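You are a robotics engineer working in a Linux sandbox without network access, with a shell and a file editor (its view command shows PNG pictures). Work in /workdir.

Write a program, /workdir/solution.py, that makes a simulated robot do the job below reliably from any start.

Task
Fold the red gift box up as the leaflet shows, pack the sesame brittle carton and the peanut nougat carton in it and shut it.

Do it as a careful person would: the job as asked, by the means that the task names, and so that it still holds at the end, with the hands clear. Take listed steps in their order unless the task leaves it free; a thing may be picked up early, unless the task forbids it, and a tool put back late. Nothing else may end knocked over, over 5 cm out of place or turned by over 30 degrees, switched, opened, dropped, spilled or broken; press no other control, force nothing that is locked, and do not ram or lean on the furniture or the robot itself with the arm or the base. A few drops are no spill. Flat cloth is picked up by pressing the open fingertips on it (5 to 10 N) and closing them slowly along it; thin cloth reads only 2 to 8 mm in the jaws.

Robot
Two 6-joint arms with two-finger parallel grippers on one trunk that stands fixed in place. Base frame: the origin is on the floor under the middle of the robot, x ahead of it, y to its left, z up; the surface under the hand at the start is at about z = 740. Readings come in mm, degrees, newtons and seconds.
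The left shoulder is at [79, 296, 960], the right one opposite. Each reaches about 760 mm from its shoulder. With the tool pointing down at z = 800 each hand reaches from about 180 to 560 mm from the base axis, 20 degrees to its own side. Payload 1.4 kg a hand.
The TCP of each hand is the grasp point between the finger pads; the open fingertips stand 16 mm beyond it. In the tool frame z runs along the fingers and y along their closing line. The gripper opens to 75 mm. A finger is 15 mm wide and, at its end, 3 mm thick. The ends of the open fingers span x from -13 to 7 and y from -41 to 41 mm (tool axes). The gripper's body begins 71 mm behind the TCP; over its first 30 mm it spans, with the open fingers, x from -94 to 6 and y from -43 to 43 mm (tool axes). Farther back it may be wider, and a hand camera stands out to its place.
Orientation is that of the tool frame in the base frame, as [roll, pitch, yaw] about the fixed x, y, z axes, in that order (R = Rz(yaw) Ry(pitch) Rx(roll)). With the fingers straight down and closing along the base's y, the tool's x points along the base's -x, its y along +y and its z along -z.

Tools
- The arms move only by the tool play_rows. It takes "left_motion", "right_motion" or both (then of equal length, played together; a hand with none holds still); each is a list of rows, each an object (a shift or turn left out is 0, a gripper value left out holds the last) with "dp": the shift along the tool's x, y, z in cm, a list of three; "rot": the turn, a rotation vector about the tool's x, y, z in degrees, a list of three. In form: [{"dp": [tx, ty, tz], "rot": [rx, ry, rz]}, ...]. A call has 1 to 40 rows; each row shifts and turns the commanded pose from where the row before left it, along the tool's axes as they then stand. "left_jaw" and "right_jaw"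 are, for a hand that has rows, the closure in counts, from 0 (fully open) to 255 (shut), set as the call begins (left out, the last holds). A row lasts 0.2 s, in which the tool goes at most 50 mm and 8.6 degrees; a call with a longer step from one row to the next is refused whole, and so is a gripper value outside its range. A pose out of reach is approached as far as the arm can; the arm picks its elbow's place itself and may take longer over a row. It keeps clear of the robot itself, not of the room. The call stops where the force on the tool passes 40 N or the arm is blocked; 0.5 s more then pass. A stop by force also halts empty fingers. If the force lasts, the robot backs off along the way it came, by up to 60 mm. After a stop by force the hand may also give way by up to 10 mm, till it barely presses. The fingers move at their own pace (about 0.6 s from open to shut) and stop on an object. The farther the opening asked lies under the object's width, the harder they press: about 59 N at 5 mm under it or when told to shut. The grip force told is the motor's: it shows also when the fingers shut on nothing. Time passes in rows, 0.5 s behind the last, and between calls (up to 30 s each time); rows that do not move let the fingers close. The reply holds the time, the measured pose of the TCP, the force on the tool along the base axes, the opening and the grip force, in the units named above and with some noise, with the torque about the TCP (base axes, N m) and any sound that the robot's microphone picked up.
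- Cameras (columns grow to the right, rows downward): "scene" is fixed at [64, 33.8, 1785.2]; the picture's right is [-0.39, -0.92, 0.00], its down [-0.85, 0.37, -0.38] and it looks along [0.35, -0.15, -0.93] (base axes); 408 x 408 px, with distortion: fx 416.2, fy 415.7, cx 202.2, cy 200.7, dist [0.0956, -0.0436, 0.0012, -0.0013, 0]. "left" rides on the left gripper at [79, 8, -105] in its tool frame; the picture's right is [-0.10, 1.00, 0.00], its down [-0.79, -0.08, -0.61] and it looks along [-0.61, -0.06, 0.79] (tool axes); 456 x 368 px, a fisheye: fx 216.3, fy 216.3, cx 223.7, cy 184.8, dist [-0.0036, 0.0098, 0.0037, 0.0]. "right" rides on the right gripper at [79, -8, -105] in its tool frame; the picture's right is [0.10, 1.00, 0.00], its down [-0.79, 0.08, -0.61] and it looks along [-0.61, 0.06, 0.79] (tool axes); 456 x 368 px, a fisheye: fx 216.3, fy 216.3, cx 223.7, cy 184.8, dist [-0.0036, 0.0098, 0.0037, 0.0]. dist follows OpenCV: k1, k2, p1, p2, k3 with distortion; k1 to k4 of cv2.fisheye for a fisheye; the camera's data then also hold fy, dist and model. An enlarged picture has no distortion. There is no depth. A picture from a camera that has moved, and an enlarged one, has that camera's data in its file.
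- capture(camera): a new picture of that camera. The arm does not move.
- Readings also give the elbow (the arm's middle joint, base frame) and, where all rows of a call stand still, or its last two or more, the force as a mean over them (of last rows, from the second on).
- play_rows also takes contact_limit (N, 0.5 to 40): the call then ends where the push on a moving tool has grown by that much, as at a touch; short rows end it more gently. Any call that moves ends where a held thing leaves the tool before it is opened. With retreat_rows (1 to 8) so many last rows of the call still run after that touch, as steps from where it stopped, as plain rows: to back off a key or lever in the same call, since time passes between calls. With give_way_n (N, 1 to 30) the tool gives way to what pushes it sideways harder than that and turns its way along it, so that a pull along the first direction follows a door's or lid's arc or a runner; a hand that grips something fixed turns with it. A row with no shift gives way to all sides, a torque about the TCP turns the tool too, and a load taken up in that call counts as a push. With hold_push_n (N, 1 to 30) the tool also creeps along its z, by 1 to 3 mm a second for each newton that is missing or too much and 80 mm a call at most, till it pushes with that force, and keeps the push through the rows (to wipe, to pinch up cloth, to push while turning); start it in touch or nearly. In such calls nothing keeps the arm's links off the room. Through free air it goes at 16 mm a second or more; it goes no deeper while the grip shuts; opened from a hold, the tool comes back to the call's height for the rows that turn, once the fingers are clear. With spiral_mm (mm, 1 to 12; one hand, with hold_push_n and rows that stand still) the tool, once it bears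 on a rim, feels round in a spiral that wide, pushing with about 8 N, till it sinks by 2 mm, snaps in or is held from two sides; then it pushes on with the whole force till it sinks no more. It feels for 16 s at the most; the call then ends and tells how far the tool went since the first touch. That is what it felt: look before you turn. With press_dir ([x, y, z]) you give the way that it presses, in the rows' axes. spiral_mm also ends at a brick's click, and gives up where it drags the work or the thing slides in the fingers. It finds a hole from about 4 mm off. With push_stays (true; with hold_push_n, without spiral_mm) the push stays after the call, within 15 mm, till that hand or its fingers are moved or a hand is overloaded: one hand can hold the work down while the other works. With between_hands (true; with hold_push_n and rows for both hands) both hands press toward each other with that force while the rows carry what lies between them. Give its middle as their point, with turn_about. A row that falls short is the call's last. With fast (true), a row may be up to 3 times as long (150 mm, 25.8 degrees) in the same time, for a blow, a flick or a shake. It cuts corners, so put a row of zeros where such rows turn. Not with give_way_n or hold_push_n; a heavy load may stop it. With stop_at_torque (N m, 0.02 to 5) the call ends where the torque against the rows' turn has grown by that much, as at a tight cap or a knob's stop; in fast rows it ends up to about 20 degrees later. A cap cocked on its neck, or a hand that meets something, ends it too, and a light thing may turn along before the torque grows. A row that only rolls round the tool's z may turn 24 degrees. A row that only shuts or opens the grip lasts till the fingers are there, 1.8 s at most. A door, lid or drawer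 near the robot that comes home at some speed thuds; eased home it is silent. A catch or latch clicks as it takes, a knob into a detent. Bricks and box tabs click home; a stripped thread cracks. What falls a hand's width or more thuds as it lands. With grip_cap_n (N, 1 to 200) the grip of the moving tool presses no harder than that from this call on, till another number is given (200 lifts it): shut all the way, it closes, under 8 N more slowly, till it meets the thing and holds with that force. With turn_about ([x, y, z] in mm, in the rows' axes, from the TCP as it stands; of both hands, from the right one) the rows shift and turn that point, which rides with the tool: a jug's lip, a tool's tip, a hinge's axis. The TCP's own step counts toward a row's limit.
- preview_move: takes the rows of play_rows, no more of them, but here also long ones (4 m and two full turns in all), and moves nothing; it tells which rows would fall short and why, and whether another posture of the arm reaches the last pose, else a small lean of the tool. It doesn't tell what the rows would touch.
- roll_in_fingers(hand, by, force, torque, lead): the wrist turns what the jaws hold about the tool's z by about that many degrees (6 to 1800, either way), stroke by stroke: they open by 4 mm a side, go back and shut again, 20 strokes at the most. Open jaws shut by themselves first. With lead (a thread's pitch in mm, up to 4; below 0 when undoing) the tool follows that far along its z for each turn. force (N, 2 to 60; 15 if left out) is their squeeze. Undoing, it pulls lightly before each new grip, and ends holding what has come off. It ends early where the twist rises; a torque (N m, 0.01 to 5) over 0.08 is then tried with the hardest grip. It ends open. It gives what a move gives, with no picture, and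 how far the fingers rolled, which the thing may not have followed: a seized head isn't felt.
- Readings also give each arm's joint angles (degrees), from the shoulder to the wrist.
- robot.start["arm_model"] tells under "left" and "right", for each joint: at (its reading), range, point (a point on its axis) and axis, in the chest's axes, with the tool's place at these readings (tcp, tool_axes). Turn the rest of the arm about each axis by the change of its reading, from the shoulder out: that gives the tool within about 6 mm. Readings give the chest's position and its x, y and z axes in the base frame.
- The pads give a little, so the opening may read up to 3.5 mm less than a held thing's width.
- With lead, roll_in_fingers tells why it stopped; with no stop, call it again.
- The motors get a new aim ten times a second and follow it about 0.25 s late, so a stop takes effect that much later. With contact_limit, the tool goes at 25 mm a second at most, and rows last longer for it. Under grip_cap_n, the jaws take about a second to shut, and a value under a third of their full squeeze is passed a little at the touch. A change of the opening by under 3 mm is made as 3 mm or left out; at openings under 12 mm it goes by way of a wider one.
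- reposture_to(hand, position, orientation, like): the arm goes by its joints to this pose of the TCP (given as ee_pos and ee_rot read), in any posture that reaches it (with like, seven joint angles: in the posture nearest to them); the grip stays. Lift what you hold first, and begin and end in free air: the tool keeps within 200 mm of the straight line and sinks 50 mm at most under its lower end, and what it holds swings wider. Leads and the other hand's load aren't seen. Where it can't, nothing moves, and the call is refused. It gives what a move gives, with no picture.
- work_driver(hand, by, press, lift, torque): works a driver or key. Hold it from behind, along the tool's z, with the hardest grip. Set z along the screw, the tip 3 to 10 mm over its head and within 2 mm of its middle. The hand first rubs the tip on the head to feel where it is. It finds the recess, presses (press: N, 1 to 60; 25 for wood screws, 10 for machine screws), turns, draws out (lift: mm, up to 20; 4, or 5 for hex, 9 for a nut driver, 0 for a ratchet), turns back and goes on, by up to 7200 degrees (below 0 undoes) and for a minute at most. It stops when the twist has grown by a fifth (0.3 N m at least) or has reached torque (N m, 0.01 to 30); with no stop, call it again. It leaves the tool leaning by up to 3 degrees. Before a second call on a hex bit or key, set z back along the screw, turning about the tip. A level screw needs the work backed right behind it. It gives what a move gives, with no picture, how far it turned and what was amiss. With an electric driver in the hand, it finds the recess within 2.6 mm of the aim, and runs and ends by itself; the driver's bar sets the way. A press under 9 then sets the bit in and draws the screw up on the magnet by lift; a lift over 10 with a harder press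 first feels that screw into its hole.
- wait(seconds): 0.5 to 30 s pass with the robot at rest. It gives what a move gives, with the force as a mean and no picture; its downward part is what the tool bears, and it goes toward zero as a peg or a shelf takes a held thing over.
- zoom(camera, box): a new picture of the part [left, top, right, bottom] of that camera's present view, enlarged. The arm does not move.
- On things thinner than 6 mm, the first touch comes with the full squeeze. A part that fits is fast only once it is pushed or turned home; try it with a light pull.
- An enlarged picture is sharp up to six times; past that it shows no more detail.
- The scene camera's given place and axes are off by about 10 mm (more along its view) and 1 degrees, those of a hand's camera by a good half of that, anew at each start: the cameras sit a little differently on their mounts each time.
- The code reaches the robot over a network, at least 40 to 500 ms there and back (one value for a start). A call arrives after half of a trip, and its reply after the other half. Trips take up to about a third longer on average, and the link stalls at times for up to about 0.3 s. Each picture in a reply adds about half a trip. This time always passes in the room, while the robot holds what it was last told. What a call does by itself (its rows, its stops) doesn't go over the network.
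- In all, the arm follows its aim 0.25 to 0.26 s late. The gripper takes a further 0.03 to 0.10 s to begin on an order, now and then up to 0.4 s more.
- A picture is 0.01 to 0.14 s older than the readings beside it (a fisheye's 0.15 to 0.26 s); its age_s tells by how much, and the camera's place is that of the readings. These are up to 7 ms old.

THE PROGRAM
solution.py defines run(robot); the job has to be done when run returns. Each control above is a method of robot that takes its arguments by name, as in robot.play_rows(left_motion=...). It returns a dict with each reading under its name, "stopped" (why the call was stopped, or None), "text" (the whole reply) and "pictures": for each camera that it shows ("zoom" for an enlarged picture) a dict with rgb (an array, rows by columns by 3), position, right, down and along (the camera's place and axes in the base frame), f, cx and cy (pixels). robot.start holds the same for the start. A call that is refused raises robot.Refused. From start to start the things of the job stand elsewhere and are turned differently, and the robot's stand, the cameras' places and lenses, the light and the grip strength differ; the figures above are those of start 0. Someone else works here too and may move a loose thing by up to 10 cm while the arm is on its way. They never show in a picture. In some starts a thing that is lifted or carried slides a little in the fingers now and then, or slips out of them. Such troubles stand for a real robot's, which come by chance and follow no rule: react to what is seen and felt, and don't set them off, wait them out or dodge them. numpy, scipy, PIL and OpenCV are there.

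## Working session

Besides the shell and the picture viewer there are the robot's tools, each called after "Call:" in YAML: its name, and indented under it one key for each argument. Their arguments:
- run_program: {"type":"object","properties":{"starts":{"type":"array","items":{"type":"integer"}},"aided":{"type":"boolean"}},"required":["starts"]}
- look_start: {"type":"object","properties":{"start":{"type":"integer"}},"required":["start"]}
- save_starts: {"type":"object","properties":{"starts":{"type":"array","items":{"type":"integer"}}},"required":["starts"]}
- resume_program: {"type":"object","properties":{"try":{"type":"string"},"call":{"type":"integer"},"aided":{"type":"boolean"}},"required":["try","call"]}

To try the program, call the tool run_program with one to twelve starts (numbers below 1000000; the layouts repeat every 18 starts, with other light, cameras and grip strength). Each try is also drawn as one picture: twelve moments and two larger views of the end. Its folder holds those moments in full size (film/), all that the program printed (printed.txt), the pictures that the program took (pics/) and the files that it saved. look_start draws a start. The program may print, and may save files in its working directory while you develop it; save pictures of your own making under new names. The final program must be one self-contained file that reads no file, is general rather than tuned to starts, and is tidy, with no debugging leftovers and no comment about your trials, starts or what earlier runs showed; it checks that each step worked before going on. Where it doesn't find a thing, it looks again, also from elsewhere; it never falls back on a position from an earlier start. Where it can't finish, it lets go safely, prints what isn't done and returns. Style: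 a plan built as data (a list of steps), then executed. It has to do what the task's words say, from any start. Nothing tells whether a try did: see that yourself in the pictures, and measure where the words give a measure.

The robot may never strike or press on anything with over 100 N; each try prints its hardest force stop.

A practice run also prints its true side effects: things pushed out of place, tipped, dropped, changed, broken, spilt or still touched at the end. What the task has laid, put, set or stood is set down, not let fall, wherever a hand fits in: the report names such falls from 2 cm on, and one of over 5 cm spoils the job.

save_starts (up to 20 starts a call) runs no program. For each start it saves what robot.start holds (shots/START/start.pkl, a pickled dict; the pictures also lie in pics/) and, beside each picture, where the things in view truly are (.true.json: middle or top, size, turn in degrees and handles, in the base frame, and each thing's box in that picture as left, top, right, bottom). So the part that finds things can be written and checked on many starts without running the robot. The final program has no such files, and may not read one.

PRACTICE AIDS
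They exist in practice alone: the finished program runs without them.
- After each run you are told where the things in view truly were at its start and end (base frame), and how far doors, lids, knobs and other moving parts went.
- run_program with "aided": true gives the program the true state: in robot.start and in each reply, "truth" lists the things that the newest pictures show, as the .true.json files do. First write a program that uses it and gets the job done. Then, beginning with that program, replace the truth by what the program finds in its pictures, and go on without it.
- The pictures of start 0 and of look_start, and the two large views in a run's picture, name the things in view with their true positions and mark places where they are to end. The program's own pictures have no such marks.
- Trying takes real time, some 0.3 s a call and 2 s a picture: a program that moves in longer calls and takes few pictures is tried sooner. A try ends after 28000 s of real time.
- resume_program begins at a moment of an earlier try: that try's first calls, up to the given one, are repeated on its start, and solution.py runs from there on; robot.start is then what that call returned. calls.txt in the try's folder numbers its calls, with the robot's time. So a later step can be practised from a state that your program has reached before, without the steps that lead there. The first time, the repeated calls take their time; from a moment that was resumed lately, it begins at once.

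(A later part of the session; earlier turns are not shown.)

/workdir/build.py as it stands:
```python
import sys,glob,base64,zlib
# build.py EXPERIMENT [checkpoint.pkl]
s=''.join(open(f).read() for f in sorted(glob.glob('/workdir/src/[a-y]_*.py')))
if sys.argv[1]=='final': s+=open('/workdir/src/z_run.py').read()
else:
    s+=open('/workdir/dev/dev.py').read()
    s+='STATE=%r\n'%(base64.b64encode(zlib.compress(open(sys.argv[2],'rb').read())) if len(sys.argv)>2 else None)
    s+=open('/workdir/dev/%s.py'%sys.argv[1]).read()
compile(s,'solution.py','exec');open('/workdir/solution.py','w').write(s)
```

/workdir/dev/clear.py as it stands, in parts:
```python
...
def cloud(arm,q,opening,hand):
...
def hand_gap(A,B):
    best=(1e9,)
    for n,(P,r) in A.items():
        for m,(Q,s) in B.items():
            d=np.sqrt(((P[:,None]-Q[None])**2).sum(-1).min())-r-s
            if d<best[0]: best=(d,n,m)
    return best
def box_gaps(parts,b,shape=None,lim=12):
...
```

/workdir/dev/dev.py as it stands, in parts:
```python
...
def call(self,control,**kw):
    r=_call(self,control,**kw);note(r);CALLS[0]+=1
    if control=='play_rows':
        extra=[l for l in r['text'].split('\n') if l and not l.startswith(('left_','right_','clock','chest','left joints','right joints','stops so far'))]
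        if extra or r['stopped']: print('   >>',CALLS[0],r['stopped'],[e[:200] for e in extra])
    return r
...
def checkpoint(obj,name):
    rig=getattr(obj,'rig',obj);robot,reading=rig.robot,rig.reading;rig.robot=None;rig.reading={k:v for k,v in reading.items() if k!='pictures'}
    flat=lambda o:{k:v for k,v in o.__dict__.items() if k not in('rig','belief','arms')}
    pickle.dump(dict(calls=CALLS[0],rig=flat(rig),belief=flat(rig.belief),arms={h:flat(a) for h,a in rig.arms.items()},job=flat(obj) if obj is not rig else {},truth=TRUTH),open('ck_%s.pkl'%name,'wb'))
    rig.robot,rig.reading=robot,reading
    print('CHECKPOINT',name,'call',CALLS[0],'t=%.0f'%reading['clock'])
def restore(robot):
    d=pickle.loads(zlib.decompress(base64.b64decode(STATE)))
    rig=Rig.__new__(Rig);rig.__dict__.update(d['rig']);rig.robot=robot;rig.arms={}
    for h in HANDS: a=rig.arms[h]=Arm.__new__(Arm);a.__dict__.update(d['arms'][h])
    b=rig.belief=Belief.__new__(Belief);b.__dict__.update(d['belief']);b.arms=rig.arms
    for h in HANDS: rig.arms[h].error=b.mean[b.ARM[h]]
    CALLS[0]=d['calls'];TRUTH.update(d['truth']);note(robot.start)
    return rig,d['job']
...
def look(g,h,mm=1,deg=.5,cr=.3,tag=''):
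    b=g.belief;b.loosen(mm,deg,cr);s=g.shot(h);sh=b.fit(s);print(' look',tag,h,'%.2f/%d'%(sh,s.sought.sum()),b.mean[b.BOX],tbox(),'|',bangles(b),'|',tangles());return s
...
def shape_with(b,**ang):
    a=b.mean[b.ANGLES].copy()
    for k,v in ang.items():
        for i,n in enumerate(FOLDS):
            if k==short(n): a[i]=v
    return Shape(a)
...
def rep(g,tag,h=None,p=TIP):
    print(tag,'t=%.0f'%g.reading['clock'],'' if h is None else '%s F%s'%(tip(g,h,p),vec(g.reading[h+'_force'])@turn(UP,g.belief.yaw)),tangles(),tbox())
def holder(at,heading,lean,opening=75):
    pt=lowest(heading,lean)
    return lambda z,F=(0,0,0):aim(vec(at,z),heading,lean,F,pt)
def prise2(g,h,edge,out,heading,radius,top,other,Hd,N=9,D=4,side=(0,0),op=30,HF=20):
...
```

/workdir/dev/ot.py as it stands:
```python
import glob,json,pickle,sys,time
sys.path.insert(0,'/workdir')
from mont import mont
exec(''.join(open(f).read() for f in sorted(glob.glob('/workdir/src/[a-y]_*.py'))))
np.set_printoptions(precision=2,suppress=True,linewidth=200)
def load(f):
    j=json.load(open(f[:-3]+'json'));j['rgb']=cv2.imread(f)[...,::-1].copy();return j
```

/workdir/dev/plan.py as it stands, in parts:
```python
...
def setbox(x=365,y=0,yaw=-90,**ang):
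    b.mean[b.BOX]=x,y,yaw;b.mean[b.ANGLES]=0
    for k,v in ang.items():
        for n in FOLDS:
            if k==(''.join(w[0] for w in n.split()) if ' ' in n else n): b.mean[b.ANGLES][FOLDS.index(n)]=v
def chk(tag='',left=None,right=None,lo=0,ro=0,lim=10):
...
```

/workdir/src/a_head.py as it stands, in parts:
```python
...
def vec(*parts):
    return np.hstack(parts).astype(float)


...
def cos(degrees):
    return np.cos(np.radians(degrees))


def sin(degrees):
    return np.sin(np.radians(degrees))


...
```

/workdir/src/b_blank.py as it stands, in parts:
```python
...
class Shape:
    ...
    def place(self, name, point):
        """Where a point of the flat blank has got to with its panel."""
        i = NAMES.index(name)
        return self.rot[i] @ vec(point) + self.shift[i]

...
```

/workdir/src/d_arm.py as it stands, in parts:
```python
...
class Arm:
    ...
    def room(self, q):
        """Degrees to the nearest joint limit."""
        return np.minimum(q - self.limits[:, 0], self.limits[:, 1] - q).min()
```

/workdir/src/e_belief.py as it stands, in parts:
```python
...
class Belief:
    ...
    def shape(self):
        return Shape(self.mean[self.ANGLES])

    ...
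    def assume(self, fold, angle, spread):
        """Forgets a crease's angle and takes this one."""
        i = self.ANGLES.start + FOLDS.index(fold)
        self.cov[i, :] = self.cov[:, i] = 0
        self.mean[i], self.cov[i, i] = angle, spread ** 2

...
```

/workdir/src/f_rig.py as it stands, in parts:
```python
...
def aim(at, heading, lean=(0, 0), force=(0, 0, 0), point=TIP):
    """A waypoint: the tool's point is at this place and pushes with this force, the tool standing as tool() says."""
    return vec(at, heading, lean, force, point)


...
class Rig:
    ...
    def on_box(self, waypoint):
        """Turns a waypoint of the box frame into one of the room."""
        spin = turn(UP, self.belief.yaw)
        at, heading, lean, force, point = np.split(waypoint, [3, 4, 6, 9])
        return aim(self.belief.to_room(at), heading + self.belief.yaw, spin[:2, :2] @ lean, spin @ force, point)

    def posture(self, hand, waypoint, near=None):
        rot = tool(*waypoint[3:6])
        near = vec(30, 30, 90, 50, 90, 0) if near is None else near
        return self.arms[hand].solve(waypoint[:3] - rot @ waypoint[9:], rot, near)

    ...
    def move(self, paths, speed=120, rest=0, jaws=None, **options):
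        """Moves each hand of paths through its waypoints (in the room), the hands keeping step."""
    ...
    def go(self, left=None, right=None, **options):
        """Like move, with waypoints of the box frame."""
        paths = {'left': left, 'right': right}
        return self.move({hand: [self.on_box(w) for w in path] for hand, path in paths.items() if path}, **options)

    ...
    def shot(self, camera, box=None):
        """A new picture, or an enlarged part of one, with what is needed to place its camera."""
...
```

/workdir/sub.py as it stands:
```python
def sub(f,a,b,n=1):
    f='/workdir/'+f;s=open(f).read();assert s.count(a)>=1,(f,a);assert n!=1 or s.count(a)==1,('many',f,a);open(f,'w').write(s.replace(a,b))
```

```bash
cd /workdir && cat > dev/g2.py <<'E'
def run(robot):
    g,_=restore(robot);b=g.belief
    Hd=holder((165,0),0,(20,0))
    pt=vec(1,3,16)
    W=lambda th,f=0,r=46,off=0:aim([-30,-53.5-r*cos(th)-(.8+off)*sin(th),.8+r*sin(th)-(.8+off)*cos(th)],180,(-10,-20),[0,f*sin(th),f*cos(th)],pt)
    up=lambda w:aim([w[0],w[1],100],180,(-10,-20),point=pt)
    g.go(right=[Hd(80),Hd(9)],left=[up(W(45))],jaws={'left':0});g.go(right=[Hd(1),Hd(1,(0,0,-15))],speed=20)
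    g.go(left=[W(45)])
    for top,wait in((112,0),(112,20),(130,0),(145,0),(160,0),(175,0)):
        g.go(left=[W(t,2.5*(t>70)) for t in np.linspace(55,top,10)],speed=60,rest=1);rep(g,'top %d'%top,'left',pt)
        if wait: g.call('wait',seconds=wait)
        g.go(left=[W(t) for t in np.linspace(top,50,10)],speed=80,rest=1);rep(g,'  rest')
    g.go(left=[up(W(50))]);g.shot('scene');checkpoint(g,'over')
    W=lambda th,f=0,r=46:aim([-30,-53.5-r*cos(th)+7*sin(th),.8+r*sin(th)+1*cos(th)],180,(-10,15),[0,-f*sin(th),-f*cos(th)],pt)
    g.go(left=[up(W(125)),W(125)])
    for top in(80,60,40,20):
        g.go(left=[W(t,2.5*(t<100)) for t in np.linspace(115,top,10)],speed=60,rest=1);rep(g,'back to %d'%top,'left',pt)
        g.go(left=[W(t) for t in np.linspace(top,120,10)],speed=80,rest=1);rep(g,'  rest')
E
python3 build.py g2 runs/023_start14/ck_front.pkl
```

```text
(no output)
```

Call:
resume_program:
  try: "023_start14"
  call: 49
  aided: true

```text
start 14: the program ran to its end; ended at 207 s after 27 calls; force stops 0; side effects: gift box right inner is still touched; picture: runs/024_start14/film.png
truly, at the start (base frame, mm): red gift box middle [423.0, 9.0, 741.0], turned -83.0 degrees; sesame brittle carton middle [407.0, 272.0, 749.0], turned 161.0 degrees; red gift box inside top [427.0, 9.0, 742.0], turned -83.0 degrees; peanut nougat carton middle [515.0, 231.0, 749.0], turned -90.0 degrees; price ticket middle [436.0, -440.0, 768.0], turned -90.0 degrees; ticket rest middle [435.0, -440.0, 749.0], turned -90.0 degrees; catch cup middle [385.0, -549.0, 757.0], turned -82.0 degrees; wheel housing middle [515.0, -540.0, 783.0], turned -96.0 degrees; red gift box left inner wall middle [403.0, 177.0, 741.0], turned to 0.0 degrees (shut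 90.0, open 0.0); red gift box left wall top middle [406.0, 147.0, 741.0], turned to 0.0 degrees (shut 90.0, open 0.0); red gift box left front ear middle [331.0, 98.0, 741.0], turned to -0.0 degrees (shut 90.0, open 0.0); red gift box left outer wall middle [410.0, 116.0, 741.0], turned to -0.0 degrees (shut 90.0, open 0.0); green lead middle [422.0, 440.0, 742.0]; dispenser stand middle [483.0, -680.0, 790.0], turned -90.0 degrees; red gift box left back ear middle [491.0, 117.0, 741.0], turned to 0.0 degrees (shut 90.0, open 0.0); red gift box front wall middle [342.0, -1.0, 741.0], turned to 0.0 degrees (shut 90.0, open 0.0)
truly, at the end (base frame, mm): red gift box middle [396.0, -1.0, 741.0], turned -89.0 degrees; sesame brittle carton middle [407.0, 272.0, 749.0], turned 161.0 degrees; red gift box inside top [400.0, -1.0, 742.0], turned -89.0 degrees; peanut nougat carton middle [515.0, 231.0, 749.0], turned -90.0 degrees; red gift box right inner wall middle [399.0, -170.0, 741.0], turned to 0.9 degrees (shut 90.0, open 0.0); red gift box right wall top middle [399.0, -140.0, 741.0], turned to -0.6 degrees (shut 90.0, open 0.0); red gift box right outer wall middle [398.0, -108.0, 741.0], turned to -0.2 degrees (shut 90.0, open 0.0); red gift box front wall middle [320.0, -2.0, 759.0], turned to 39.5 degrees (shut 90.0, open 0.0); red gift box left front ear middle [318.0, 97.0, 757.0], turned to -3.0 degrees (shut 90.0, open 0.0); red gift box left outer wall middle [393.0, 107.0, 741.0], turned to 0.0 degrees (shut 90.0, open 0.0); red gift box right front ear middle [322.0, -102.0, 758.0], turned to -3.4 degrees (shut 90.0, open 0.0); red gift box right back ear middle [479.0, -99.0, 741.0], turned to 0.4 degrees (shut 90.0, open 0.0); red gift box left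 wall top middle [393.0, 138.0, 741.0], turned to 0.1 degrees (shut 90.0, open 0.0); red gift box back wall middle [478.0, 1.0, 741.0], turned to 0.0 degrees (shut 90.0, open 0.0); red gift box left back ear middle [475.0, 100.0, 741.0], turned to 0.1 degrees (shut 90.0, open 0.0); red gift box left inner wall middle [392.0, 169.0, 741.0], turned to -0.0 degrees (shut 90.0, open 0.0)
truly, parts that move: red gift box left inner wall turns from 90 (shut) to 0 (open) degrees: 0 at the start, 0 to 0 on the way, -0 at the end; red gift box left wall top turns from 90 (shut) to 0 (open) degrees: 0 at the start, 0 to 0.1 on the way, 0.1 at the end; red gift box left front ear turns from 90 (shut) to 0 (open) degrees: -0 at the start, -14.4 to -0 on the way, -3 at the end; red gift box left outer wall turns from 90 (shut) to 0 (open) degrees: -0 at the start, -0 to 0.1 on the way, 0 at the end; red gift box left back ear turns from 90 (shut) to 0 (open) degrees: 0 at the start, 0 to 0.2 on the way, 0.1 at the end; red gift box front wall turns from 90 (shut) to 0 (open) degrees: 0 at the start, 0 to 151 on the way, 39.5 at the end; red gift box right outer wall turns from 90 (shut) to 0 (open) degrees: -0 at the start, -0.4 to -0 on the way, -0.2 at the end; red gift box right wall top turns from 90 (shut) to 0 (open) degrees: 0.1 at the start, -0.8 to 0.1 on the way, -0.6 at the end
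top 112 t=124 [-30.7 -33.2  42.7] F[-1.5 -2.8  1. ] front=114.7 ri=0.8 ([395.0, -1.0, 741.0], -89.0, 0)
  rest t=127  front=64.0 ri=0.9 ([395.0, -1.0, 741.0], -89.0, 0)
top 112 t=130 [-29.7 -33.1  43.7] F[-1.7 -3.8  1.1] front=114.3 ri=0.8 ([395.0, -1.0, 741.0], -89.0, 0)
  rest t=154  front=67.5 ri=0.9 ([395.0, -1.0, 741.0], -89.0, 0)
top 130 t=157 [-31.7 -21.6  35. ] F[-2.5 -4.3  0.8] front=132.8 rt=-0.8 ri=0.9 ([395.0, -1.0, 741.0], -89.0, 0)
  rest t=160  front=72.6 rt=-0.8 ri=0.9 ([395.0, -1.0, 741.0], -89.0, 0)
top 145 t=163 [-31.  -15.   30.4] F[-2.6 -4.1  2.7] front=142.5 lfe=-3.6 ri=0.8 rfe=-3.6 ([395.0, -1.0, 741.0], -89.0, 0)
  rest t=166  front=78.4 lfe=-1.0 ri=0.8 rfe=-1.0 ([395.0, -1.0, 741.0], -89.0, 0)
top 160 t=169 [-29.3 -11.7  26.8] F[-3.7 -5.5 11.2] front=147.4 lfe=-8.1 ri=0.8 rfe=-8.1 ([396.0, -1.0, 741.0], -89.0, 0)
  rest t=172  front=83.0 lfe=-1.0 ri=0.8 rfe=-1.0 ([396.0, -1.0, 741.0], -89.0, 0)
top 175 t=175 [-30.  -10.3  23.7] F[-4.  -6.5 15. ] front=151.0 lfe=-14.4 rt=-0.8 ri=0.8 rfe=-14.4 ([396.0, -1.0, 741.0], -89.0, 0)
  rest t=178  front=86.5 lfe=-7.2 rt=-0.8 ri=0.9 rfe=-7.2 ([396.0, -1.0, 741.0], -89.0, 0)
CHECKPOINT over call 67 t=180
back to 80 t=186 [-35.4 -69.7  42.8] F[ 1.   2.5 -1.1] front=61.0 lfe=-7.2 ri=0.9 rfe=-7.2 ([396.0, -1.0, 741.0], -89.0, 0)
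  rest t=189  front=68.5 lfe=-7.2 rt=-0.8 ri=0.8 rfe=-7.2 ([396.0, -1.0, 741.0], -89.0, 0)
back to 60 t=192 [-34.2 -81.7  36.8] F[ 2.6  5.9 -0.9] front=44.9 lfe=-4.7 ri=1.0 rfe=-4.4 ([396.0, -1.0, 741.0], -89.0, 0)
  rest t=195  front=68.0 lfe=-4.3 ri=0.8 rfe=-4.3 ([396.0, -1.0, 741.0], -89.0, 0)
back to 40 t=198 [-34.7 -91.2  25.4] F[ 2.8  3.2 -0.9] front=27.9 lfe=-1.9 ri=0.9 rfe=-2.3 ([396.0, -1.0, 741.0], -89.0, 0)
  rest t=201  front=55.3 lfe=-4.4 ri=0.9 rfe=-4.4 ([396.0, -1.0, 741.0], -89.0, 0)
back to 20 t=204 [-33.1 -97.5  13.7] F[0.  0.9 2.2] front=12.6 lfe=-0.8 ri=0.9 rfe=-1.1 ([396.0, -1.0, 741.0], -89.0, 0)
  rest t=207  front=39.5 lfe=-3.0 ri=0.9 rfe=-3.4 ([396.0, -1.0, 741.0], -89.0, 0)
```

```bash
cd /workdir && cat > dev/g3.py <<'E'
def run(robot):
    g,_=restore(robot);b=g.belief
    Hd=holder((165,0),0,(20,0))
    pt=vec(1,3,16)
    W=lambda th,f=0,r=46,off=0:aim([-30,-53.5-r*cos(th)-(.8+off)*sin(th),.8+r*sin(th)-(.8+off)*cos(th)],180,(-10,-20),[0,f*sin(th),f*cos(th)],pt)
    up=lambda w:aim([w[0],w[1],100],180,(-10,-20),point=pt)
    g.go(right=[Hd(80),Hd(9)],left=[up(W(45))],jaws={'left':0});g.go(right=[Hd(1),Hd(1,(0,0,-15))],speed=20)
    g.go(left=[W(45)])
    for top,wait in((146,0),(146,1),(146,1),(146,3),(146,6),(146,12)):
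        g.go(left=[W(t,3*(t>70)) for t in np.linspace(55,top,10)],speed=60,rest=1);rep(g,'top %d'%top,'left',pt)
        for k in range(wait): g.call('wait',seconds=30)
        g.go(left=[W(t) for t in np.linspace(top,50,10)],speed=80,rest=1);rep(g,'  rest')
    for k in range(3):
        for k in range(3): g.call('wait',seconds=30)
        g.shot('left');rep(g,'later')
E
python3 build.py g3 runs/023_start14/ck_front.pkl
```

```text
(no output)
```

Call:
resume_program:
  try: "023_start14"
  call: 49
  aided: true

```text
start 14: the program ran to its end; ended at 1140 s after 50 calls; force stops 0; side effects: gift box right inner is still touched; picture: runs/025_start14/film.png
truly, at the start (base frame, mm): red gift box middle [423.0, 9.0, 741.0], turned -83.0 degrees; sesame brittle carton middle [407.0, 272.0, 749.0], turned 161.0 degrees; red gift box inside top [427.0, 9.0, 742.0], turned -83.0 degrees; peanut nougat carton middle [515.0, 231.0, 749.0], turned -90.0 degrees; price ticket middle [436.0, -440.0, 768.0], turned -90.0 degrees; ticket rest middle [435.0, -440.0, 749.0], turned -90.0 degrees; catch cup middle [385.0, -549.0, 757.0], turned -82.0 degrees; wheel housing middle [515.0, -540.0, 783.0], turned -96.0 degrees; red gift box left inner wall middle [403.0, 177.0, 741.0], turned to 0.0 degrees (shut 90.0, open 0.0); red gift box left wall top middle [406.0, 147.0, 741.0], turned to 0.0 degrees (shut 90.0, open 0.0); red gift box left front ear middle [331.0, 98.0, 741.0], turned to -0.0 degrees (shut 90.0, open 0.0); red gift box left outer wall middle [410.0, 116.0, 741.0], turned to -0.0 degrees (shut 90.0, open 0.0); green lead middle [422.0, 440.0, 742.0]; dispenser stand middle [483.0, -680.0, 790.0], turned -90.0 degrees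; red gift box left back ear middle [491.0, 117.0, 741.0], turned to 0.0 degrees (shut 90.0, open 0.0); red gift box front wall middle [342.0, -1.0, 741.0], turned to 0.0 degrees (shut 90.0, open 0.0)
truly, at the end (base frame, mm): red gift box middle [400.0, -1.0, 741.0], turned -90.0 degrees; sesame brittle carton middle [407.0, 272.0, 749.0], turned 161.0 degrees; red gift box inside top [404.0, 0.0, 742.0], turned -90.0 degrees; peanut nougat carton middle [515.0, 231.0, 749.0], turned -90.0 degrees; red gift box right inner wall middle [401.0, -170.0, 741.0], turned to 0.8 degrees (shut 90.0, open 0.0); red gift box right wall top middle [401.0, -139.0, 741.0], turned to -0.7 degrees (shut 90.0, open 0.0); red gift box front wall middle [346.0, -1.0, 770.0], turned to 88.2 degrees (shut 90.0, open 0.0); red gift box right outer wall middle [401.0, -108.0, 741.0], turned to -0.0 degrees (shut 90.0, open 0.0); red gift box left front ear middle [345.0, 99.0, 768.0], turned to -0.5 degrees (shut 90.0, open 0.0); red gift box right front ear middle [346.0, -100.0, 768.0], turned to -0.5 degrees (shut 90.0, open 0.0); red gift box right back ear middle [482.0, -99.0, 741.0], turned to 0.0 degrees (shut 90.0, open 0.0); red gift box left outer wall middle [400.0, 107.0, 741.0], turned to -0.0 degrees (shut 90.0, open 0.0); red gift box left wall top middle [400.0, 138.0, 741.0], turned to 0.0 degrees (shut 90.0, open 0.0); red gift box left inner wall middle [399.0, 169.0, 741.0], turned to -0.0 degrees (shut 90.0, open 0.0); red gift box right lid wing middle [566.0, -91.0, 741.0], turned to 0.1 degrees (shut 90.0, open 0.0); red gift box back wall middle [483.0, 0.0, 741.0], turned to -0.0 degrees (shut 90.0, open 0.0)
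truly, parts that move: red gift box left inner wall turns from 90 (shut) to 0 (open) degrees: 0 at the start, 0 to 0 on the way, -0 at the end; red gift box left wall top turns from 90 (shut) to 0 (open) degrees: 0 at the start, 0 to 0.1 on the way, 0 at the end; red gift box left front ear turns from 90 (shut) to 0 (open) degrees: -0 at the start, -14.2 to -0 on the way, -0.5 at the end; red gift box left outer wall turns from 90 (shut) to 0 (open) degrees: -0 at the start, -0 to -0 on the way, -0 at the end; red gift box left back ear turns from 90 (shut) to 0 (open) degrees: 0 at the start, 0 to 0.1 on the way, 0 at the end; red gift box front wall turns from 90 (shut) to 0 (open) degrees: 0 at the start, 0 to 148 on the way, 88.2 at the end; red gift box back wall turns from 90 (shut) to 0 (open) degrees: -0 at the start, -0 to -0 on the way, -0 at the end; red gift box right back ear turns from 90 (shut) to 0 (open) degrees: 0.2 at the start, 0 to 0.3 on the way, 0 at the end
top 146 t=124 [-30.9 -17.   28.8] F[-1.4 -4.6  4.8] front=143.2 lfe=-4.3 rt=-0.8 ri=0.9 rfe=-4.2 ([395.0, -1.0, 741.0], -89.0, 0)
  rest t=127  front=75.0 lfe=-1.0 rt=-0.8 ri=0.9 rfe=-1.0 ([395.0, -1.0, 741.0], -89.0, 0)
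top 146 t=130 [-27.7 -14.1  30.1] F[-1.4 -4.9  3.9] front=144.0 lfe=-5.0 rt=-0.8 ri=0.9 rfe=-5.0 ([395.0, -1.0, 741.0], -89.0, 0)
  rest t=164  front=87.0 lfe=-0.9 rt=-0.8 ri=0.9 rfe=-0.9 ([395.0, -1.0, 741.0], -89.0, 0)
top 146 t=167 [-28.4 -11.3  32. ] F[-0.8 -3.8  5.1] front=143.9 lfe=-5.2 rt=-0.8 ri=0.8 rfe=-5.2 ([395.0, -1.0, 741.0], -89.0, 0)
  rest t=201  front=87.1 lfe=-0.9 rt=-0.8 ri=0.8 rfe=-0.9 ([396.0, -1.0, 741.0], -89.0, 0)
top 146 t=204 [-28.7 -12.5  30.8] F[-2.  -3.9  5.3] front=143.7 lfe=-5.0 rt=-0.8 ri=0.8 rfe=-4.9 ([396.0, -1.0, 741.0], -89.0, 0)
  rest t=299  front=88.1 lfe=-0.9 rt=-0.8 ri=0.8 rfe=-0.9 ([397.0, -1.0, 741.0], -89.0, 0)
top 146 t=302 [-27.6 -12.4  30.8] F[-2.2 -4.8  4.9] front=143.3 lfe=-4.6 rt=-0.8 ri=0.8 rfe=-4.6 ([397.0, -1.0, 741.0], -89.0, 0)
  rest t=489  front=88.5 lfe=-0.8 rt=-0.8 ri=0.8 rfe=-0.8 ([398.0, -1.0, 741.0], -89.0, 0)
top 146 t=492 [-26.6 -10.9  30.7] F[-2.2 -3.9  2.1] front=143.7 lfe=-5.3 ri=0.8 rfe=-5.3 ([398.0, -1.0, 741.0], -89.0, 0)
  rest t=863  front=88.5 ri=0.8 ([400.0, -1.0, 741.0], -90.0, 0)
later t=955  front=88.4 ri=0.8 ([400.0, -1.0, 741.0], -90.0, 0)
later t=1048  front=88.3 ri=0.8 ([400.0, -1.0, 741.0], -90.0, 0)
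later t=1140  front=88.2 ri=0.8 ([400.0, -1.0, 741.0], -90.0, 0)
```

```bash
cd /workdir && cat >> dev/plan.py <<'E'
def gaps(h,w,op=0,ignore=(),other=None):
    q=g.posture(h,g.on_box(w))
    if q is None: return {('unreach',''):-50}
    C=cloud(g.arms[h],q,op,h);G=box_gaps(C,b,lim=40)
    G={k:v for k,v in G.items() if not(k[0]=='tip' and k[1] in ignore) and k not in ignore}
    for k in G:
        if k[0]=='tip': G[k]+=6
        if k[0]=='finger': G[k]+=3
    G['room','']=(g.arms[h].room(q)-8)*1.5
    if other is not None: d=hand_gap(C,other);G['other',d[1]+'-'+d[2]]=d[0]-8
    return G
def best(h,states,op=0,ignore=(),other=None,start=None,n=120,cxs=(290,395),seed=0):
    """states: list of (angles, function(heading,lean)->waypoint)"""
    rng=np.random.default_rng(seed)
    def score(o,stop=-1e9):
        worst=(1e9,)
        for cx in cxs:
            for i,(ang,f) in enumerate(states):
                setbox(cx,**ang);oc=None
                if other: oh='left' if h=='right' else 'right';oc=cloud(g.arms[oh],g.posture(oh,g.on_box(other[0])),other[1],oh)
                G=gaps(h,f(o[0],o[1:]),op,ignore,oc);k=min(G,key=G.get);worst=min(worst,(G[k],i,k,cx))
                if worst[0]<stop: return worst
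        return worst
    out=[]
    for o in start:
        o=vec(o);s=score(o)
        for k in range(n):
            t=np.round(o+rng.normal(size=3)*[20,10,10]*(1-.8*k/n));u=score(t,s[0])
            if u[0]>s[0]: o,s=t,u
        print('  ',h,o,'%.1f'%s[0],s[1:])
E
cat > /tmp/c1.py <<'E'
exec(open('/workdir/dev/plan.py').read())
base=dict(front=87,back=87,lid=8,rw=25)
def ear(name,k,a,z,r,**more):
    ang={**base,**more,k:a}
    s=1 if 'right' in name else -1;f=1 if 'back' in name else -1
    return ang,lambda hd,ln:aim(b.shape.place(name,(s*(76+r),f*(53.5+z),-4)),hd,ln)
t=time.time()
for z in (15,30):
  print('rbe z',z)
  for A in ((0,),(90,),(150,)):
    best('right',[ear('right back ear','rbe',a,z,38) for a in A],ignore=['right back ear'],start=[(0,35,-25),(-60,35,-30)],n=60)
print(time.time()-t)
E
python3 /tmp/c1.py
```

```text
rbe z 15
   right [ 37.  57. -16.] 13.8 (0, ('room', ''), 290)
   right [-104.   49.  -34.] 16.1 (0, ('finger', 'right back ear'), 290)
   right [  7.  39. -25.] 9.4 (0, ('room', ''), 290)
   right [-100.    8.  -51.] 7.7 (0, ('plate', 'right front ear'), 395)
   right [ 53.  35. -13.] 6.1 (0, ('plate', 'right wing'), 290)
   right [-70.   8. -51.] 10.8 (0, ('plate', 'right wing'), 290)
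rbe z 30
   right [21. 60. -4.] 15.4 (0, ('cam', 'table'), 395)
   right [-91.  55. -34.] 17.0 (0, ('finger', 'right back ear'), 290)
   right [ 41.  21. -22.] 17.0 (0, ('finger', 'front'), 395)
   right [-94.  -7. -53.] 16.1 (0, ('finger', 'right back ear'), 290)
   right [ 21.  29. -29.] 13.8 (0, ('plate', 'right wing'), 290)
   right [ -0.   8. -31.] 19.1 (0, ('plate', 'front'), 395)
5.334122657775879
```

```bash
cd /workdir && cat > /tmp/c1.py <<'E'
exec(open('/workdir/dev/plan.py').read())
H=aim([-172,0,1.6],180,(-32,0),(0,0,-15))
for cx in (290,395):
  for th,lid,rw,pn,p,ln in ((0,0,25,'right wing',(100,170),(52,-5)),(30,10,30,'right wing',(88,155),(52,0)),(60,12,35,'right wing',(76,128),(48,10)),(80,8,25,'back',(62,100),(40,15)),(110,8,25,'back',(55,100),(30,5)),(144,8,25,'back',(55,100),(20,-10))):
    setbox(cx,front=87,rw=rw,back=th,lid=lid);q=b.shape.place(pn,(*p,-5))
    chk('%d %s'%(th,q),H,aim(q,-90,ln),75,0,lim=8)
E
python3 /tmp/c1.py | sed 's/cmd room.*dev [0-9]* | l room//'
```

```text
0 [100. 170.   8.] |  30(J3)  | r room 37(J5) tip/right_wing=-0 finger/right_wing=4 | gap 268 finger-tip cmd 268 finger-tip
30 [ 88. 135.  61.] |  30(J3)  | r room 37(J5) tip/right_wing=-1 finger/right_wing=1 | gap 232 finger-tip cmd 232 finger-tip
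60 [78. 89. 66.] |  30(J3)  | r room 39(J5) tip/lid=5 tip/right_wing=-1 finger/right_wing=7 | gap 211 finger-tip cmd 211 finger-tip
80 [62. 67. 46.] |  30(J3)  | r room 45(J5) tip/back=-1 tip/lid=0 tip/right_back_ear=1 tip/right_wing=2 finger/lid=5 finger/right_back_ear=6 finger/right_wing=5 | gap 198 finger-tip cmd 198 finger-tip
110 [55. 43. 46.] |  30(J3)  | r room 59(J5) tip/back=-1 tip/lid=4 tip/right_wing=5 | gap 188 finger-plate cmd 188 finger-plate
144 [55. 19. 33.] |  30(J3)  | r room 48(J3) tip/back=0 tip/lid=6 | gap 173 finger-plate cmd 173 finger-plate
0 [100. 170.   8.] |  42(J6)  | r room 37(J5) tip/right_wing=-0 finger/right_wing=4 | gap 268 finger-tip cmd 268 finger-tip
30 [ 88. 135.  61.] |  42(J6)  | r room 36(J5) tip/right_wing=-1 finger/right_wing=1 | gap 232 finger-tip cmd 232 finger-tip
60 [78. 89. 66.] |  42(J6)  | r room 26(J4) tip/lid=5 tip/right_wing=-1 finger/right_wing=7 | gap 211 finger-tip cmd 211 finger-tip
80 [62. 67. 46.] |  42(J6)  | r room 21(J4) tip/back=-1 tip/lid=1 tip/right_back_ear=1 tip/right_wing=2 finger/lid=5 finger/right_back_ear=6 finger/right_wing=5 | gap 198 finger-tip cmd 198 finger-tip
110 [55. 43. 46.] |  42(J6)  | r room 43(J4) tip/back=-1 tip/lid=4 tip/right_wing=5 | gap 188 finger-plate cmd 188 finger-plate
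144 [55. 19. 33.] |  42(J6)  | r room 66(J4) tip/back=0 tip/lid=6 | gap 173 finger-plate cmd 173 finger-plate
```

```bash
cd /workdir && cat > dev/g4.py <<'E'
def run(robot):
    g,_=restore(robot);b=g.belief
    Hd=holder((5,90),0,(28,-5))
    arc,pt=prise2(g,'left',(-30,-111.8),(0,-1),180,58.3,112,'right',Hd,side=(-18,0))
    g.go(left=[arc(t) for t in (6,12,18,24,30,36)],speed=25);rep(g,'front 36','left',pt)
    g.go(left=[arc(t) for t in (42,48,54,62,70,80,90,100,112,124,136,146)],speed=50,rest=1);rep(g,'front top','left',pt)
    g.call('wait',seconds=25)
    w=arc(70);w[6:9]=0;u=w.copy();u[2]=110
    g.go(left=[arc(t) for t in(120,100,80)]+[w,u],speed=80,rest=1);rep(g,'rest')
    g.go(right=[Hd(1),Hd(110)],rest=1);b.assume('front',87,4);look(g,'left')
    g.move({'right':[aim([350,-200,880],250)]})
    Hd=holder((-10,165),180,(-22,-8),)
    arc,pt=prise2(g,'right',(119.7,172),(1,0),-90,49.7,60,'left',Hd,side=(0,-18),N=8)
    g.go(right=[arc(t) for t in (6,12,18,24,30,36,42,48,54)],speed=25,rest=1);rep(g,'wing top','right',pt)
    w=arc(54);w[6:9]=0;v=w.copy();v[0]+=18;u=v.copy();u[2]=90
    g.go(right=[w,v,u],left=[Hd(1,(0,0,-10)),Hd(1),Hd(110)],speed=70,rest=1);rep(g,'rest');b.assume('right wing',25,10);look(g,'right')
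    checkpoint(g,'wing')
    Hd=holder((-172,0),180,(-32,0))
    def W(th,lid,rw,pn,p,ln,f,off=5):
        S=shape_with(b,rw=rw,back=th,lid=lid);return aim(S.place(pn,(*p,-off+.8)),-90,ln,S.rot[2][:,2]*f)
    g.go(left=[aim([-172,120,130],180,(-32,0)),Hd(90),Hd(9)],right=[aim([150,170,60],-90,(52,-5)),aim([140,170,7],-90,(52,-5))],jaws={'right':0})
    g.go(left=[Hd(1),Hd(1,(0,0,-15))],right=[aim([105,170,6],-90,(52,-5))],speed=30);rep(g,'under','right')
    for a in((15,5,28,'right wing',(95,165),(52,0),.5),(30,10,30,'right wing',(88,155),(52,0),1),(45,11,33,'right wing',(80,142),(50,5),1),(60,12,35,'right wing',(76,128),(48,10),1.5),(70,10,25,'back',(68,108),(44,12),2),(80,8,25,'back',(62,100),(40,15),2.5),(110,8,25,'back',(55,100),(30,5),3),(130,8,25,'back',(55,100),(24,-5),3),(146,8,25,'back',(55,100),(20,-10),3)):
        g.go(right=[W(*a)],speed=50);rep(g,'back %d'%a[0],'right')
    g.shot('scene');g.call('wait',seconds=25)
    g.go(right=[W(t,8,25,'back',(55,100),l,0) for t,l in((125,(24,-5)),(105,(32,5)),(80,(42,12)))]+[aim([150,85,70],-90,(42,5)),aim([200,60,110],-90,(20,0))],speed=80,rest=1);rep(g,'rest')
    g.shot('scene');checkpoint(g,'back')
E
python3 build.py g4 runs/022_start14/ck_placed.pkl
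```

```text
(no output)
```

Call:
resume_program:
  try: "022_start14"
  call: 33
  aided: true

```text
start 14: the program crashed; ended at 105 s after 13 calls; force stops 0; side effects: none; picture: runs/026_start14/film.png
truly, at the start (base frame, mm): red gift box middle [423.0, 9.0, 741.0], turned -83.0 degrees; sesame brittle carton middle [407.0, 272.0, 749.0], turned 161.0 degrees; red gift box inside top [427.0, 9.0, 742.0], turned -83.0 degrees; peanut nougat carton middle [515.0, 231.0, 749.0], turned -90.0 degrees; price ticket middle [436.0, -440.0, 768.0], turned -90.0 degrees; ticket rest middle [435.0, -440.0, 749.0], turned -90.0 degrees; catch cup middle [385.0, -549.0, 757.0], turned -82.0 degrees; wheel housing middle [515.0, -540.0, 783.0], turned -96.0 degrees; red gift box left inner wall middle [403.0, 177.0, 741.0], turned to 0.0 degrees (shut 90.0, open 0.0); red gift box left wall top middle [406.0, 147.0, 741.0], turned to 0.0 degrees (shut 90.0, open 0.0); red gift box left front ear middle [331.0, 98.0, 741.0], turned to -0.0 degrees (shut 90.0, open 0.0); red gift box left outer wall middle [410.0, 116.0, 741.0], turned to -0.0 degrees (shut 90.0, open 0.0); green lead middle [422.0, 440.0, 742.0]; dispenser stand middle [483.0, -680.0, 790.0], turned -90.0 degrees; red gift box left back ear middle [491.0, 117.0, 741.0], turned to 0.0 degrees (shut 90.0, open 0.0); red gift box front wall middle [342.0, -1.0, 741.0], turned to 0.0 degrees (shut 90.0, open 0.0)
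truly, at the end (base frame, mm): red gift box middle [396.0, 0.0, 741.0], turned -89.0 degrees; sesame brittle carton middle [407.0, 272.0, 749.0], turned 161.0 degrees; red gift box inside top [400.0, 0.0, 742.0], turned -89.0 degrees; peanut nougat carton middle [515.0, 231.0, 749.0], turned -90.0 degrees; red gift box front wall middle [327.0, -1.0, 765.0], turned to 57.9 degrees (shut 90.0, open 0.0); red gift box left front ear middle [327.0, 99.0, 764.0], turned to 0.0 degrees (shut 90.0, open 0.0); red gift box left outer wall middle [395.0, 108.0, 741.0], turned to 0.0 degrees (shut 90.0, open 0.0); red gift box right inner wall middle [397.0, -169.0, 741.0], turned to -0.0 degrees (shut 90.0, open 0.0); red gift box right front ear middle [329.0, -100.0, 764.0], turned to 0.0 degrees (shut 90.0, open 0.0); red gift box right wall top middle [397.0, -139.0, 741.0], turned to 0.1 degrees (shut 90.0, open 0.0); red gift box left wall top middle [394.0, 139.0, 741.0], turned to 0.1 degrees (shut 90.0, open 0.0); red gift box right outer wall middle [397.0, -107.0, 741.0], turned to 0.1 degrees (shut 90.0, open 0.0); red gift box back wall middle [478.0, 1.0, 741.0], turned to -0.0 degrees (shut 90.0, open 0.0); red gift box left inner wall middle [394.0, 170.0, 741.0], turned to 0.0 degrees (shut 90.0, open 0.0); red gift box left back ear middle [476.0, 100.0, 741.0], turned to 0.1 degrees (shut 90.0, open 0.0); red gift box right back ear middle [478.0, -98.0, 741.0], turned to 0.2 degrees (shut 90.0, open 0.0)
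truly, parts that move: red gift box left inner wall turns from 90 (shut) to 0 (open) degrees: 0 at the start, 0 to 0 on the way, 0 at the end; red gift box left wall top turns from 90 (shut) to 0 (open) degrees: 0 at the start, 0 to 0.1 on the way, 0.1 at the end; red gift box left front ear turns from 90 (shut) to 0 (open) degrees: -0 at the start, -0 to -0 on the way, 0 at the end; red gift box left outer wall turns from 90 (shut) to 0 (open) degrees: -0 at the start, -0 to 0.2 on the way, 0 at the end; red gift box left back ear turns from 90 (shut) to 0 (open) degrees: 0 at the start, 0 to 0.1 on the way, 0.1 at the end; red gift box front wall turns from 90 (shut) to 0 (open) degrees: 0 at the start, -0.1 to 100.9 on the way, 57.9 at the end; red gift box right outer wall turns from 90 (shut) to 0 (open) degrees: -0 at the start, -0 to 0.2 on the way, 0.1 at the end; red gift box right wall top turns from 90 (shut) to 0 (open) degrees: 0.1 at the start, 0.1 to 0.1 on the way, 0.1 at the end
 look  left 0.97/111 [394.4  -1.2 -88.6] ([394.0, -1.0, 741.0], -88.0, 0) |  | 
engaged t=63 [ -32.2 -106.6   -1.2] F[-1.3 -9.1  4.1]  ([395.0, -1.0, 741.0], -89.0, 0)
front 36 t=66 [ -33.8 -103.4   27. ] F[ 1.6 -2.7 -1.2] front=13.4 back=5.1 ([395.0, -1.0, 746.0], -89.0, 5)
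   >> 39 None ['left hand out of reach, approached as far as the arm can: row 10 (row 10: the arm would meet the other arm; short by 10.0 mm and 1.0 degrees)']
front top t=71 [-31.7 -47.2  37.2] F[ 0.2 -0.8 -0.2] front=99.4 ([394.0, -1.0, 741.0], -89.0, 0)
rest t=100  front=57.9 ([396.0, 0.0, 741.0], -89.0, 0)
 look  left 0.59/256 [395.   -0.9 -89.3] ([396.0, 0.0, 741.0], -89.0, 0) | front=87.0(4.0) | front=57.9
Traceback (most recent call last):
  File "solution.py", line 801, in run
    arc,pt=prise2(g,'right',(119.7,172),(1,0),-90,49.7,60,'left',Hd,side=(0,-18),N=8)
           ~~~~~~^^^^^^^^^^^^^^^^^^^^^^^^^^^^^^^^^^^^^^^^^^^^^^^^^^^^^^^^^^^^^^^^^^^^
  File "solution.py", line 780, in prise2
    g.go(**{h:[W(3,70),W(3,9)],other:[Hd(70),Hd(9)]},jaws={h:op,other:75},rest=1);look(g,h)
    ~~~~^^^^^^^^^^^^^^^^^^^^^^^^^^^^^^^^^^^^^^^^^^^^^^^^^^^^^^^^^^^^^^^^^^^^^^^^^
  File "solution.py", line 635, in go
    return self.move({hand: [self.on_box(w) for w in path] for hand, path in paths.items() if path}, **options)
           ~~~~~~~~~^^^^^^^^^^^^^^^^^^^^^^^^^^^^^^^^^^^^^^^^^^^^^^^^^^^^^^^^^^^^^^^^^^^^^^^^^^^^^^^^^^^^^^^^^^^
  File "solution.py", line 617, in move
    rows[hand].append(self.row(hand, plan[k - 1] + t * (plan[k] - plan[k - 1])))
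                      ~~~~~~~~^^^^^^^^^^^^^^^^^^^^^^^^^^^^^^^^^^^^^^^^^^^^^^^^^
  File "solution.py", line 591, in row
    raise GiveUp(f'the {hand} hand cannot reach {np.round(waypoint[:6])}')
<run_path>.GiveUp: the left hand cannot reach [560.  11. 810.  91.  -8.  22.]
```

```bash
cd /workdir && python3 - <<'E'
from sub import sub
sub('dev/dev.py','''def holder(at,heading,lean,opening=75):
''','''def holder(at,heading,lean,opening=75):
    if np.isscalar(lean): lean=lean*vec(cos(heading),sin(heading))
''')
s=open('dev/g4.py').read()
a=s.index("    Hd=holder((5,90)");c=s.index("    arc,pt=prise2(g,'right'")
s=s[:a]+'''    Hd=holder((5,70),0,28)
    arc,pt=prise2(g,'left',(-30,-111.8),(0,-1),180,58.3,112,'right',Hd,side=(-18,0))
    g.go(left=[arc(t) for t in (6,12,18,24,30,36)],speed=25);rep(g,'front 36','left',pt)
    g.go(left=[arc(t) for t in (42,48,54,62,70,80,90)],speed=50,rest=1);rep(g,'front top','left',pt)
    w=arc(45);w[6:9]=0;w[1]-=12
    g.go(left=[arc(70),w],speed=80,rest=1);rep(g,'rest')
    H2=holder((165,0),0,20)
    g.go(right=[Hd(1),Hd(90),H2(90),H2(9)]);g.go(right=[H2(1),H2(1,(0,0,-15))],speed=20)
    g.go(left=[arc(t) for t in (54,62,70,80,90,100,112,124,136,146)],speed=50,rest=1);rep(g,'front top','left',pt)
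    g.call('wait',seconds=25)
    w=arc(70);w[6:9]=0;u=w.copy();u[2]=110
    g.go(left=[arc(t) for t in(120,100,80)]+[w,u],speed=80,rest=1);rep(g,'rest')
    g.go(right=[H2(1),H2(110)],rest=1);b.assume('front',87,4);look(g,'left');checkpoint(g,'front')
    Hd=holder((0,160),-135,25)
'''+s[c:]
open('dev/g4.py','w').write(s)
E
cat > /tmp/c1.py <<'E'
exec(open('/workdir/dev/plan.py').read())
for cx in (290,395):
    setbox(cx,front=87)
    chk('wing',aim([0,160,1.6],-135,(-17.7,-17.7),(4,0,-20)),aim([119.7,172,0],-90,(7,-18),(-8,0,-4),point=vec(1,15,16)),75,30)
    chk('wing',aim([0,160,70],-135,(-17.7,-17.7)),aim([98,172,35],-90,(20,-18),point=vec(1,15,16)),75,30)
    chk('wing',aim([0,160,1.6],-135,(-17.7,-17.7),(4,0,-20)),aim([98,172,35],-90,(20,-18),point=vec(1,15,16)),75,30)
E
python3 /tmp/c1.py;python3 build.py g4 runs/022_start14/ck_placed.pkl
```

```text
wing | cmd room 64 dev 99 | l room 70(J2)  | cmd room 74 dev 40 | r room 71(J4)  | gap 25 finger-plate cmd 6 finger-plate
wing | l room 60(J4)  | r room 72(J3)  | gap 35 finger-plate cmd 35 finger-plate
wing | cmd room 64 dev 99 | l room 70(J2)  | r room 72(J3)  | gap 18 finger-plate cmd 18 finger-plate
wing | cmd room 41 dev 125 | l room 45(J3)  | cmd room 54 dev 50 | r room 52(J4)  | gap 25 finger-plate cmd 5 finger-plate
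wing | l room 36(J3)  | r room 54(J4)  | gap 35 finger-plate cmd 35 finger-plate
wing | cmd room 41 dev 125 | l room 45(J3)  | r room 54(J4)  | gap 18 finger-plate cmd 18 finger-plate
```

Call:
resume_program:
  try: "022_start14"
  call: 33
  aided: true

```text
start 14: the program crashed; ended at 129 s after 23 calls; force stops 0; side effects: gift box lid is still touched; picture: runs/027_start14/film.png
truly, at the start (base frame, mm): red gift box middle [423.0, 9.0, 741.0], turned -83.0 degrees; sesame brittle carton middle [407.0, 272.0, 749.0], turned 161.0 degrees; red gift box inside top [427.0, 9.0, 742.0], turned -83.0 degrees; peanut nougat carton middle [515.0, 231.0, 749.0], turned -90.0 degrees; price ticket middle [436.0, -440.0, 768.0], turned -90.0 degrees; ticket rest middle [435.0, -440.0, 749.0], turned -90.0 degrees; catch cup middle [385.0, -549.0, 757.0], turned -82.0 degrees; wheel housing middle [515.0, -540.0, 783.0], turned -96.0 degrees; red gift box left inner wall middle [403.0, 177.0, 741.0], turned to 0.0 degrees (shut 90.0, open 0.0); red gift box left wall top middle [406.0, 147.0, 741.0], turned to 0.0 degrees (shut 90.0, open 0.0); red gift box left front ear middle [331.0, 98.0, 741.0], turned to -0.0 degrees (shut 90.0, open 0.0); red gift box left outer wall middle [410.0, 116.0, 741.0], turned to -0.0 degrees (shut 90.0, open 0.0); green lead middle [422.0, 440.0, 742.0]; dispenser stand middle [483.0, -680.0, 790.0], turned -90.0 degrees; red gift box left back ear middle [491.0, 117.0, 741.0], turned to 0.0 degrees (shut 90.0, open 0.0); red gift box front wall middle [342.0, -1.0, 741.0], turned to 0.0 degrees (shut 90.0, open 0.0)
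truly, at the end (base frame, mm): red gift box middle [396.0, -1.0, 741.0], turned -89.0 degrees; sesame brittle carton middle [407.0, 272.0, 749.0], turned 161.0 degrees; red gift box inside top [400.0, -1.0, 742.0], turned -89.0 degrees; peanut nougat carton middle [515.0, 231.0, 749.0], turned -90.0 degrees; red gift box lid middle [560.0, 3.0, 741.0], turned to 0.0 degrees (shut 90.0, open 0.0); red gift box right lid wing middle [563.0, -89.0, 741.0], turned to 0.3 degrees (shut 90.0, open 0.0); red gift box back wall middle [478.0, 1.0, 741.0], turned to -0.1 degrees (shut 90.0, open 0.0); red gift box tuck flap middle [638.0, 5.0, 741.0], turned to 0.2 degrees (shut 90.0, open 0.0); red gift box left lid wing middle [559.0, 94.0, 741.0], turned to 0.3 degrees (shut 90.0, open 0.0); red gift box right back ear middle [479.0, -98.0, 741.0], turned to 0.2 degrees (shut 90.0, open 0.0); red gift box left back ear middle [474.0, 100.0, 741.0], turned to 0.2 degrees (shut 90.0, open 0.0); red gift box right outer wall middle [398.0, -108.0, 741.0], turned to 0.0 degrees (shut 90.0, open 0.0); red gift box right wall top middle [399.0, -140.0, 741.0], turned to -0.5 degrees (shut 90.0, open 0.0); red gift box right inner wall middle [400.0, -171.0, 741.0], turned to 0.6 degrees (shut 90.0, open 0.0); red gift box left outer wall middle [393.0, 106.0, 741.0], turned to 0.0 degrees (shut 90.0, open 0.0); red gift box left wall top middle [393.0, 138.0, 741.0], turned to 0.1 degrees (shut 90.0, open 0.0)
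truly, parts that move: red gift box left inner wall turns from 90 (shut) to 0 (open) degrees: 0 at the start, 0 to 0 on the way, -0 at the end; red gift box left wall top turns from 90 (shut) to 0 (open) degrees: 0 at the start, 0 to 0.1 on the way, 0.1 at the end; red gift box left front ear turns from 90 (shut) to 0 (open) degrees: -0 at the start, -8.1 to -0 on the way, -0.9 at the end; red gift box left outer wall turns from 90 (shut) to 0 (open) degrees: -0 at the start, -0 to -0 on the way, 0 at the end; red gift box left back ear turns from 90 (shut) to 0 (open) degrees: 0 at the start, 0 to 0.2 on the way, 0.2 at the end; red gift box front wall turns from 90 (shut) to 0 (open) degrees: 0 at the start, 0 to 145 on the way, 86.5 at the end; red gift box right outer wall turns from 90 (shut) to 0 (open) degrees: -0 at the start, -0.1 to -0 on the way, 0 at the end; red gift box right wall top turns from 90 (shut) to 0 (open) degrees: 0.1 at the start, -0.5 to 0.1 on the way, -0.5 at the end
.0, 741.0], -88.0, 0)
front 36 t=66 [-32.5 -94.9  31.6] F[ 1.6 -1.1 -0.9] front=37.1 ([395.0, -1.0, 741.0], -89.0, 0)
front top t=69 [-31.7 -57.4  44.4] F[-0.8 -4.8  1.6] front=83.1 ([395.0, -1.0, 741.0], -89.0, 0)
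rest t=70  front=40.0 ([395.0, -1.0, 741.0], -89.0, 0)
front top t=82 [-29.3 -16.2  28.5] F[-1.1 -4.   4.5] front=143.6 lfe=-4.3 rfe=-4.3 ([395.0, -1.0, 741.0], -89.0, 0)
rest t=112  front=86.5 lfe=-0.9 rfe=-0.9 ([395.0, -1.0, 741.0], -89.0, 0)
 look  left 0.99/190 [394.4  -0.9 -88.7] ([395.0, -1.0, 741.0], -89.0, 0) | front=86.4(1.9) | front=86.5 lfe=-0.9 rfe=-0.9
CHECKPOINT front call 47 t=115
 look  right 1.00/67 [395.1  -1.1 -88.7] ([395.0, -1.0, 741.0], -89.0, 0) | front=86.3(2.0) | 
   >> 51 None ['left hand out of reach, approached as far as the arm can: row 4 (row 4: the arm would meet the other arm; short by 4.0 mm and 1.0 degrees)', 'right hand out of reach, approached as far as the arm can: row 4 (row 4: the arm would meet the other arm; short by 11.0 mm and 2.0 degrees)']
engaged t=126 [121.4 171.3   0.5] F[-1.2  2.1  0.1]  ([396.0, -1.0, 741.0], -89.0, 0)
   >> 53 None ['right hand out of reach, approached as far as the arm can: row 3 (row 3: the arm would meet the other arm; short by 6.0 mm and 1.0 degrees)']
wing top t=129 [121.1 171.3   0.4] F[ 2.2 -5.2  0.9]  ([396.0, -1.0, 741.0], -89.0, 0)
Traceback (most recent call last):
  File "solution.py", line 809, in run
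    g.go(right=[w,v,u],left=[Hd(1,(0,0,-10)),Hd(1),Hd(110)],speed=70,rest=1);rep(g,'rest');b.assume('right wing',25,10);look(g,'right')
    ~~~~^^^^^^^^^^^^^^^^^^^^^^^^^^^^^^^^^^^^^^^^^^^^^^^^^^^^^^^^^^^^^^^^^^^^
  File "solution.py", line 635, in go
    return self.move({hand: [self.on_box(w) for w in path] for hand, path in paths.items() if path}, **options)
           ~~~~~~~~~^^^^^^^^^^^^^^^^^^^^^^^^^^^^^^^^^^^^^^^^^^^^^^^^^^^^^^^^^^^^^^^^^^^^^^^^^^^^^^^^^^^^^^^^^^^
  File "solution.py", line 617, in move
    rows[hand].append(self.row(hand, plan[k - 1] + t * (plan[k] - plan[k - 1])))
                      ~~~~~~~~^^^^^^^^^^^^^^^^^^^^^^^^^^^^^^^^^^^^^^^^^^^^^^^^^
  File "solution.py", line 591, in row
    raise GiveUp(f'the {hand} hand cannot reach {np.round(waypoint[:6])}')
<run_path>.GiveUp: the left hand cannot reach [555.   3. 823. 136. -18.  17.]
```

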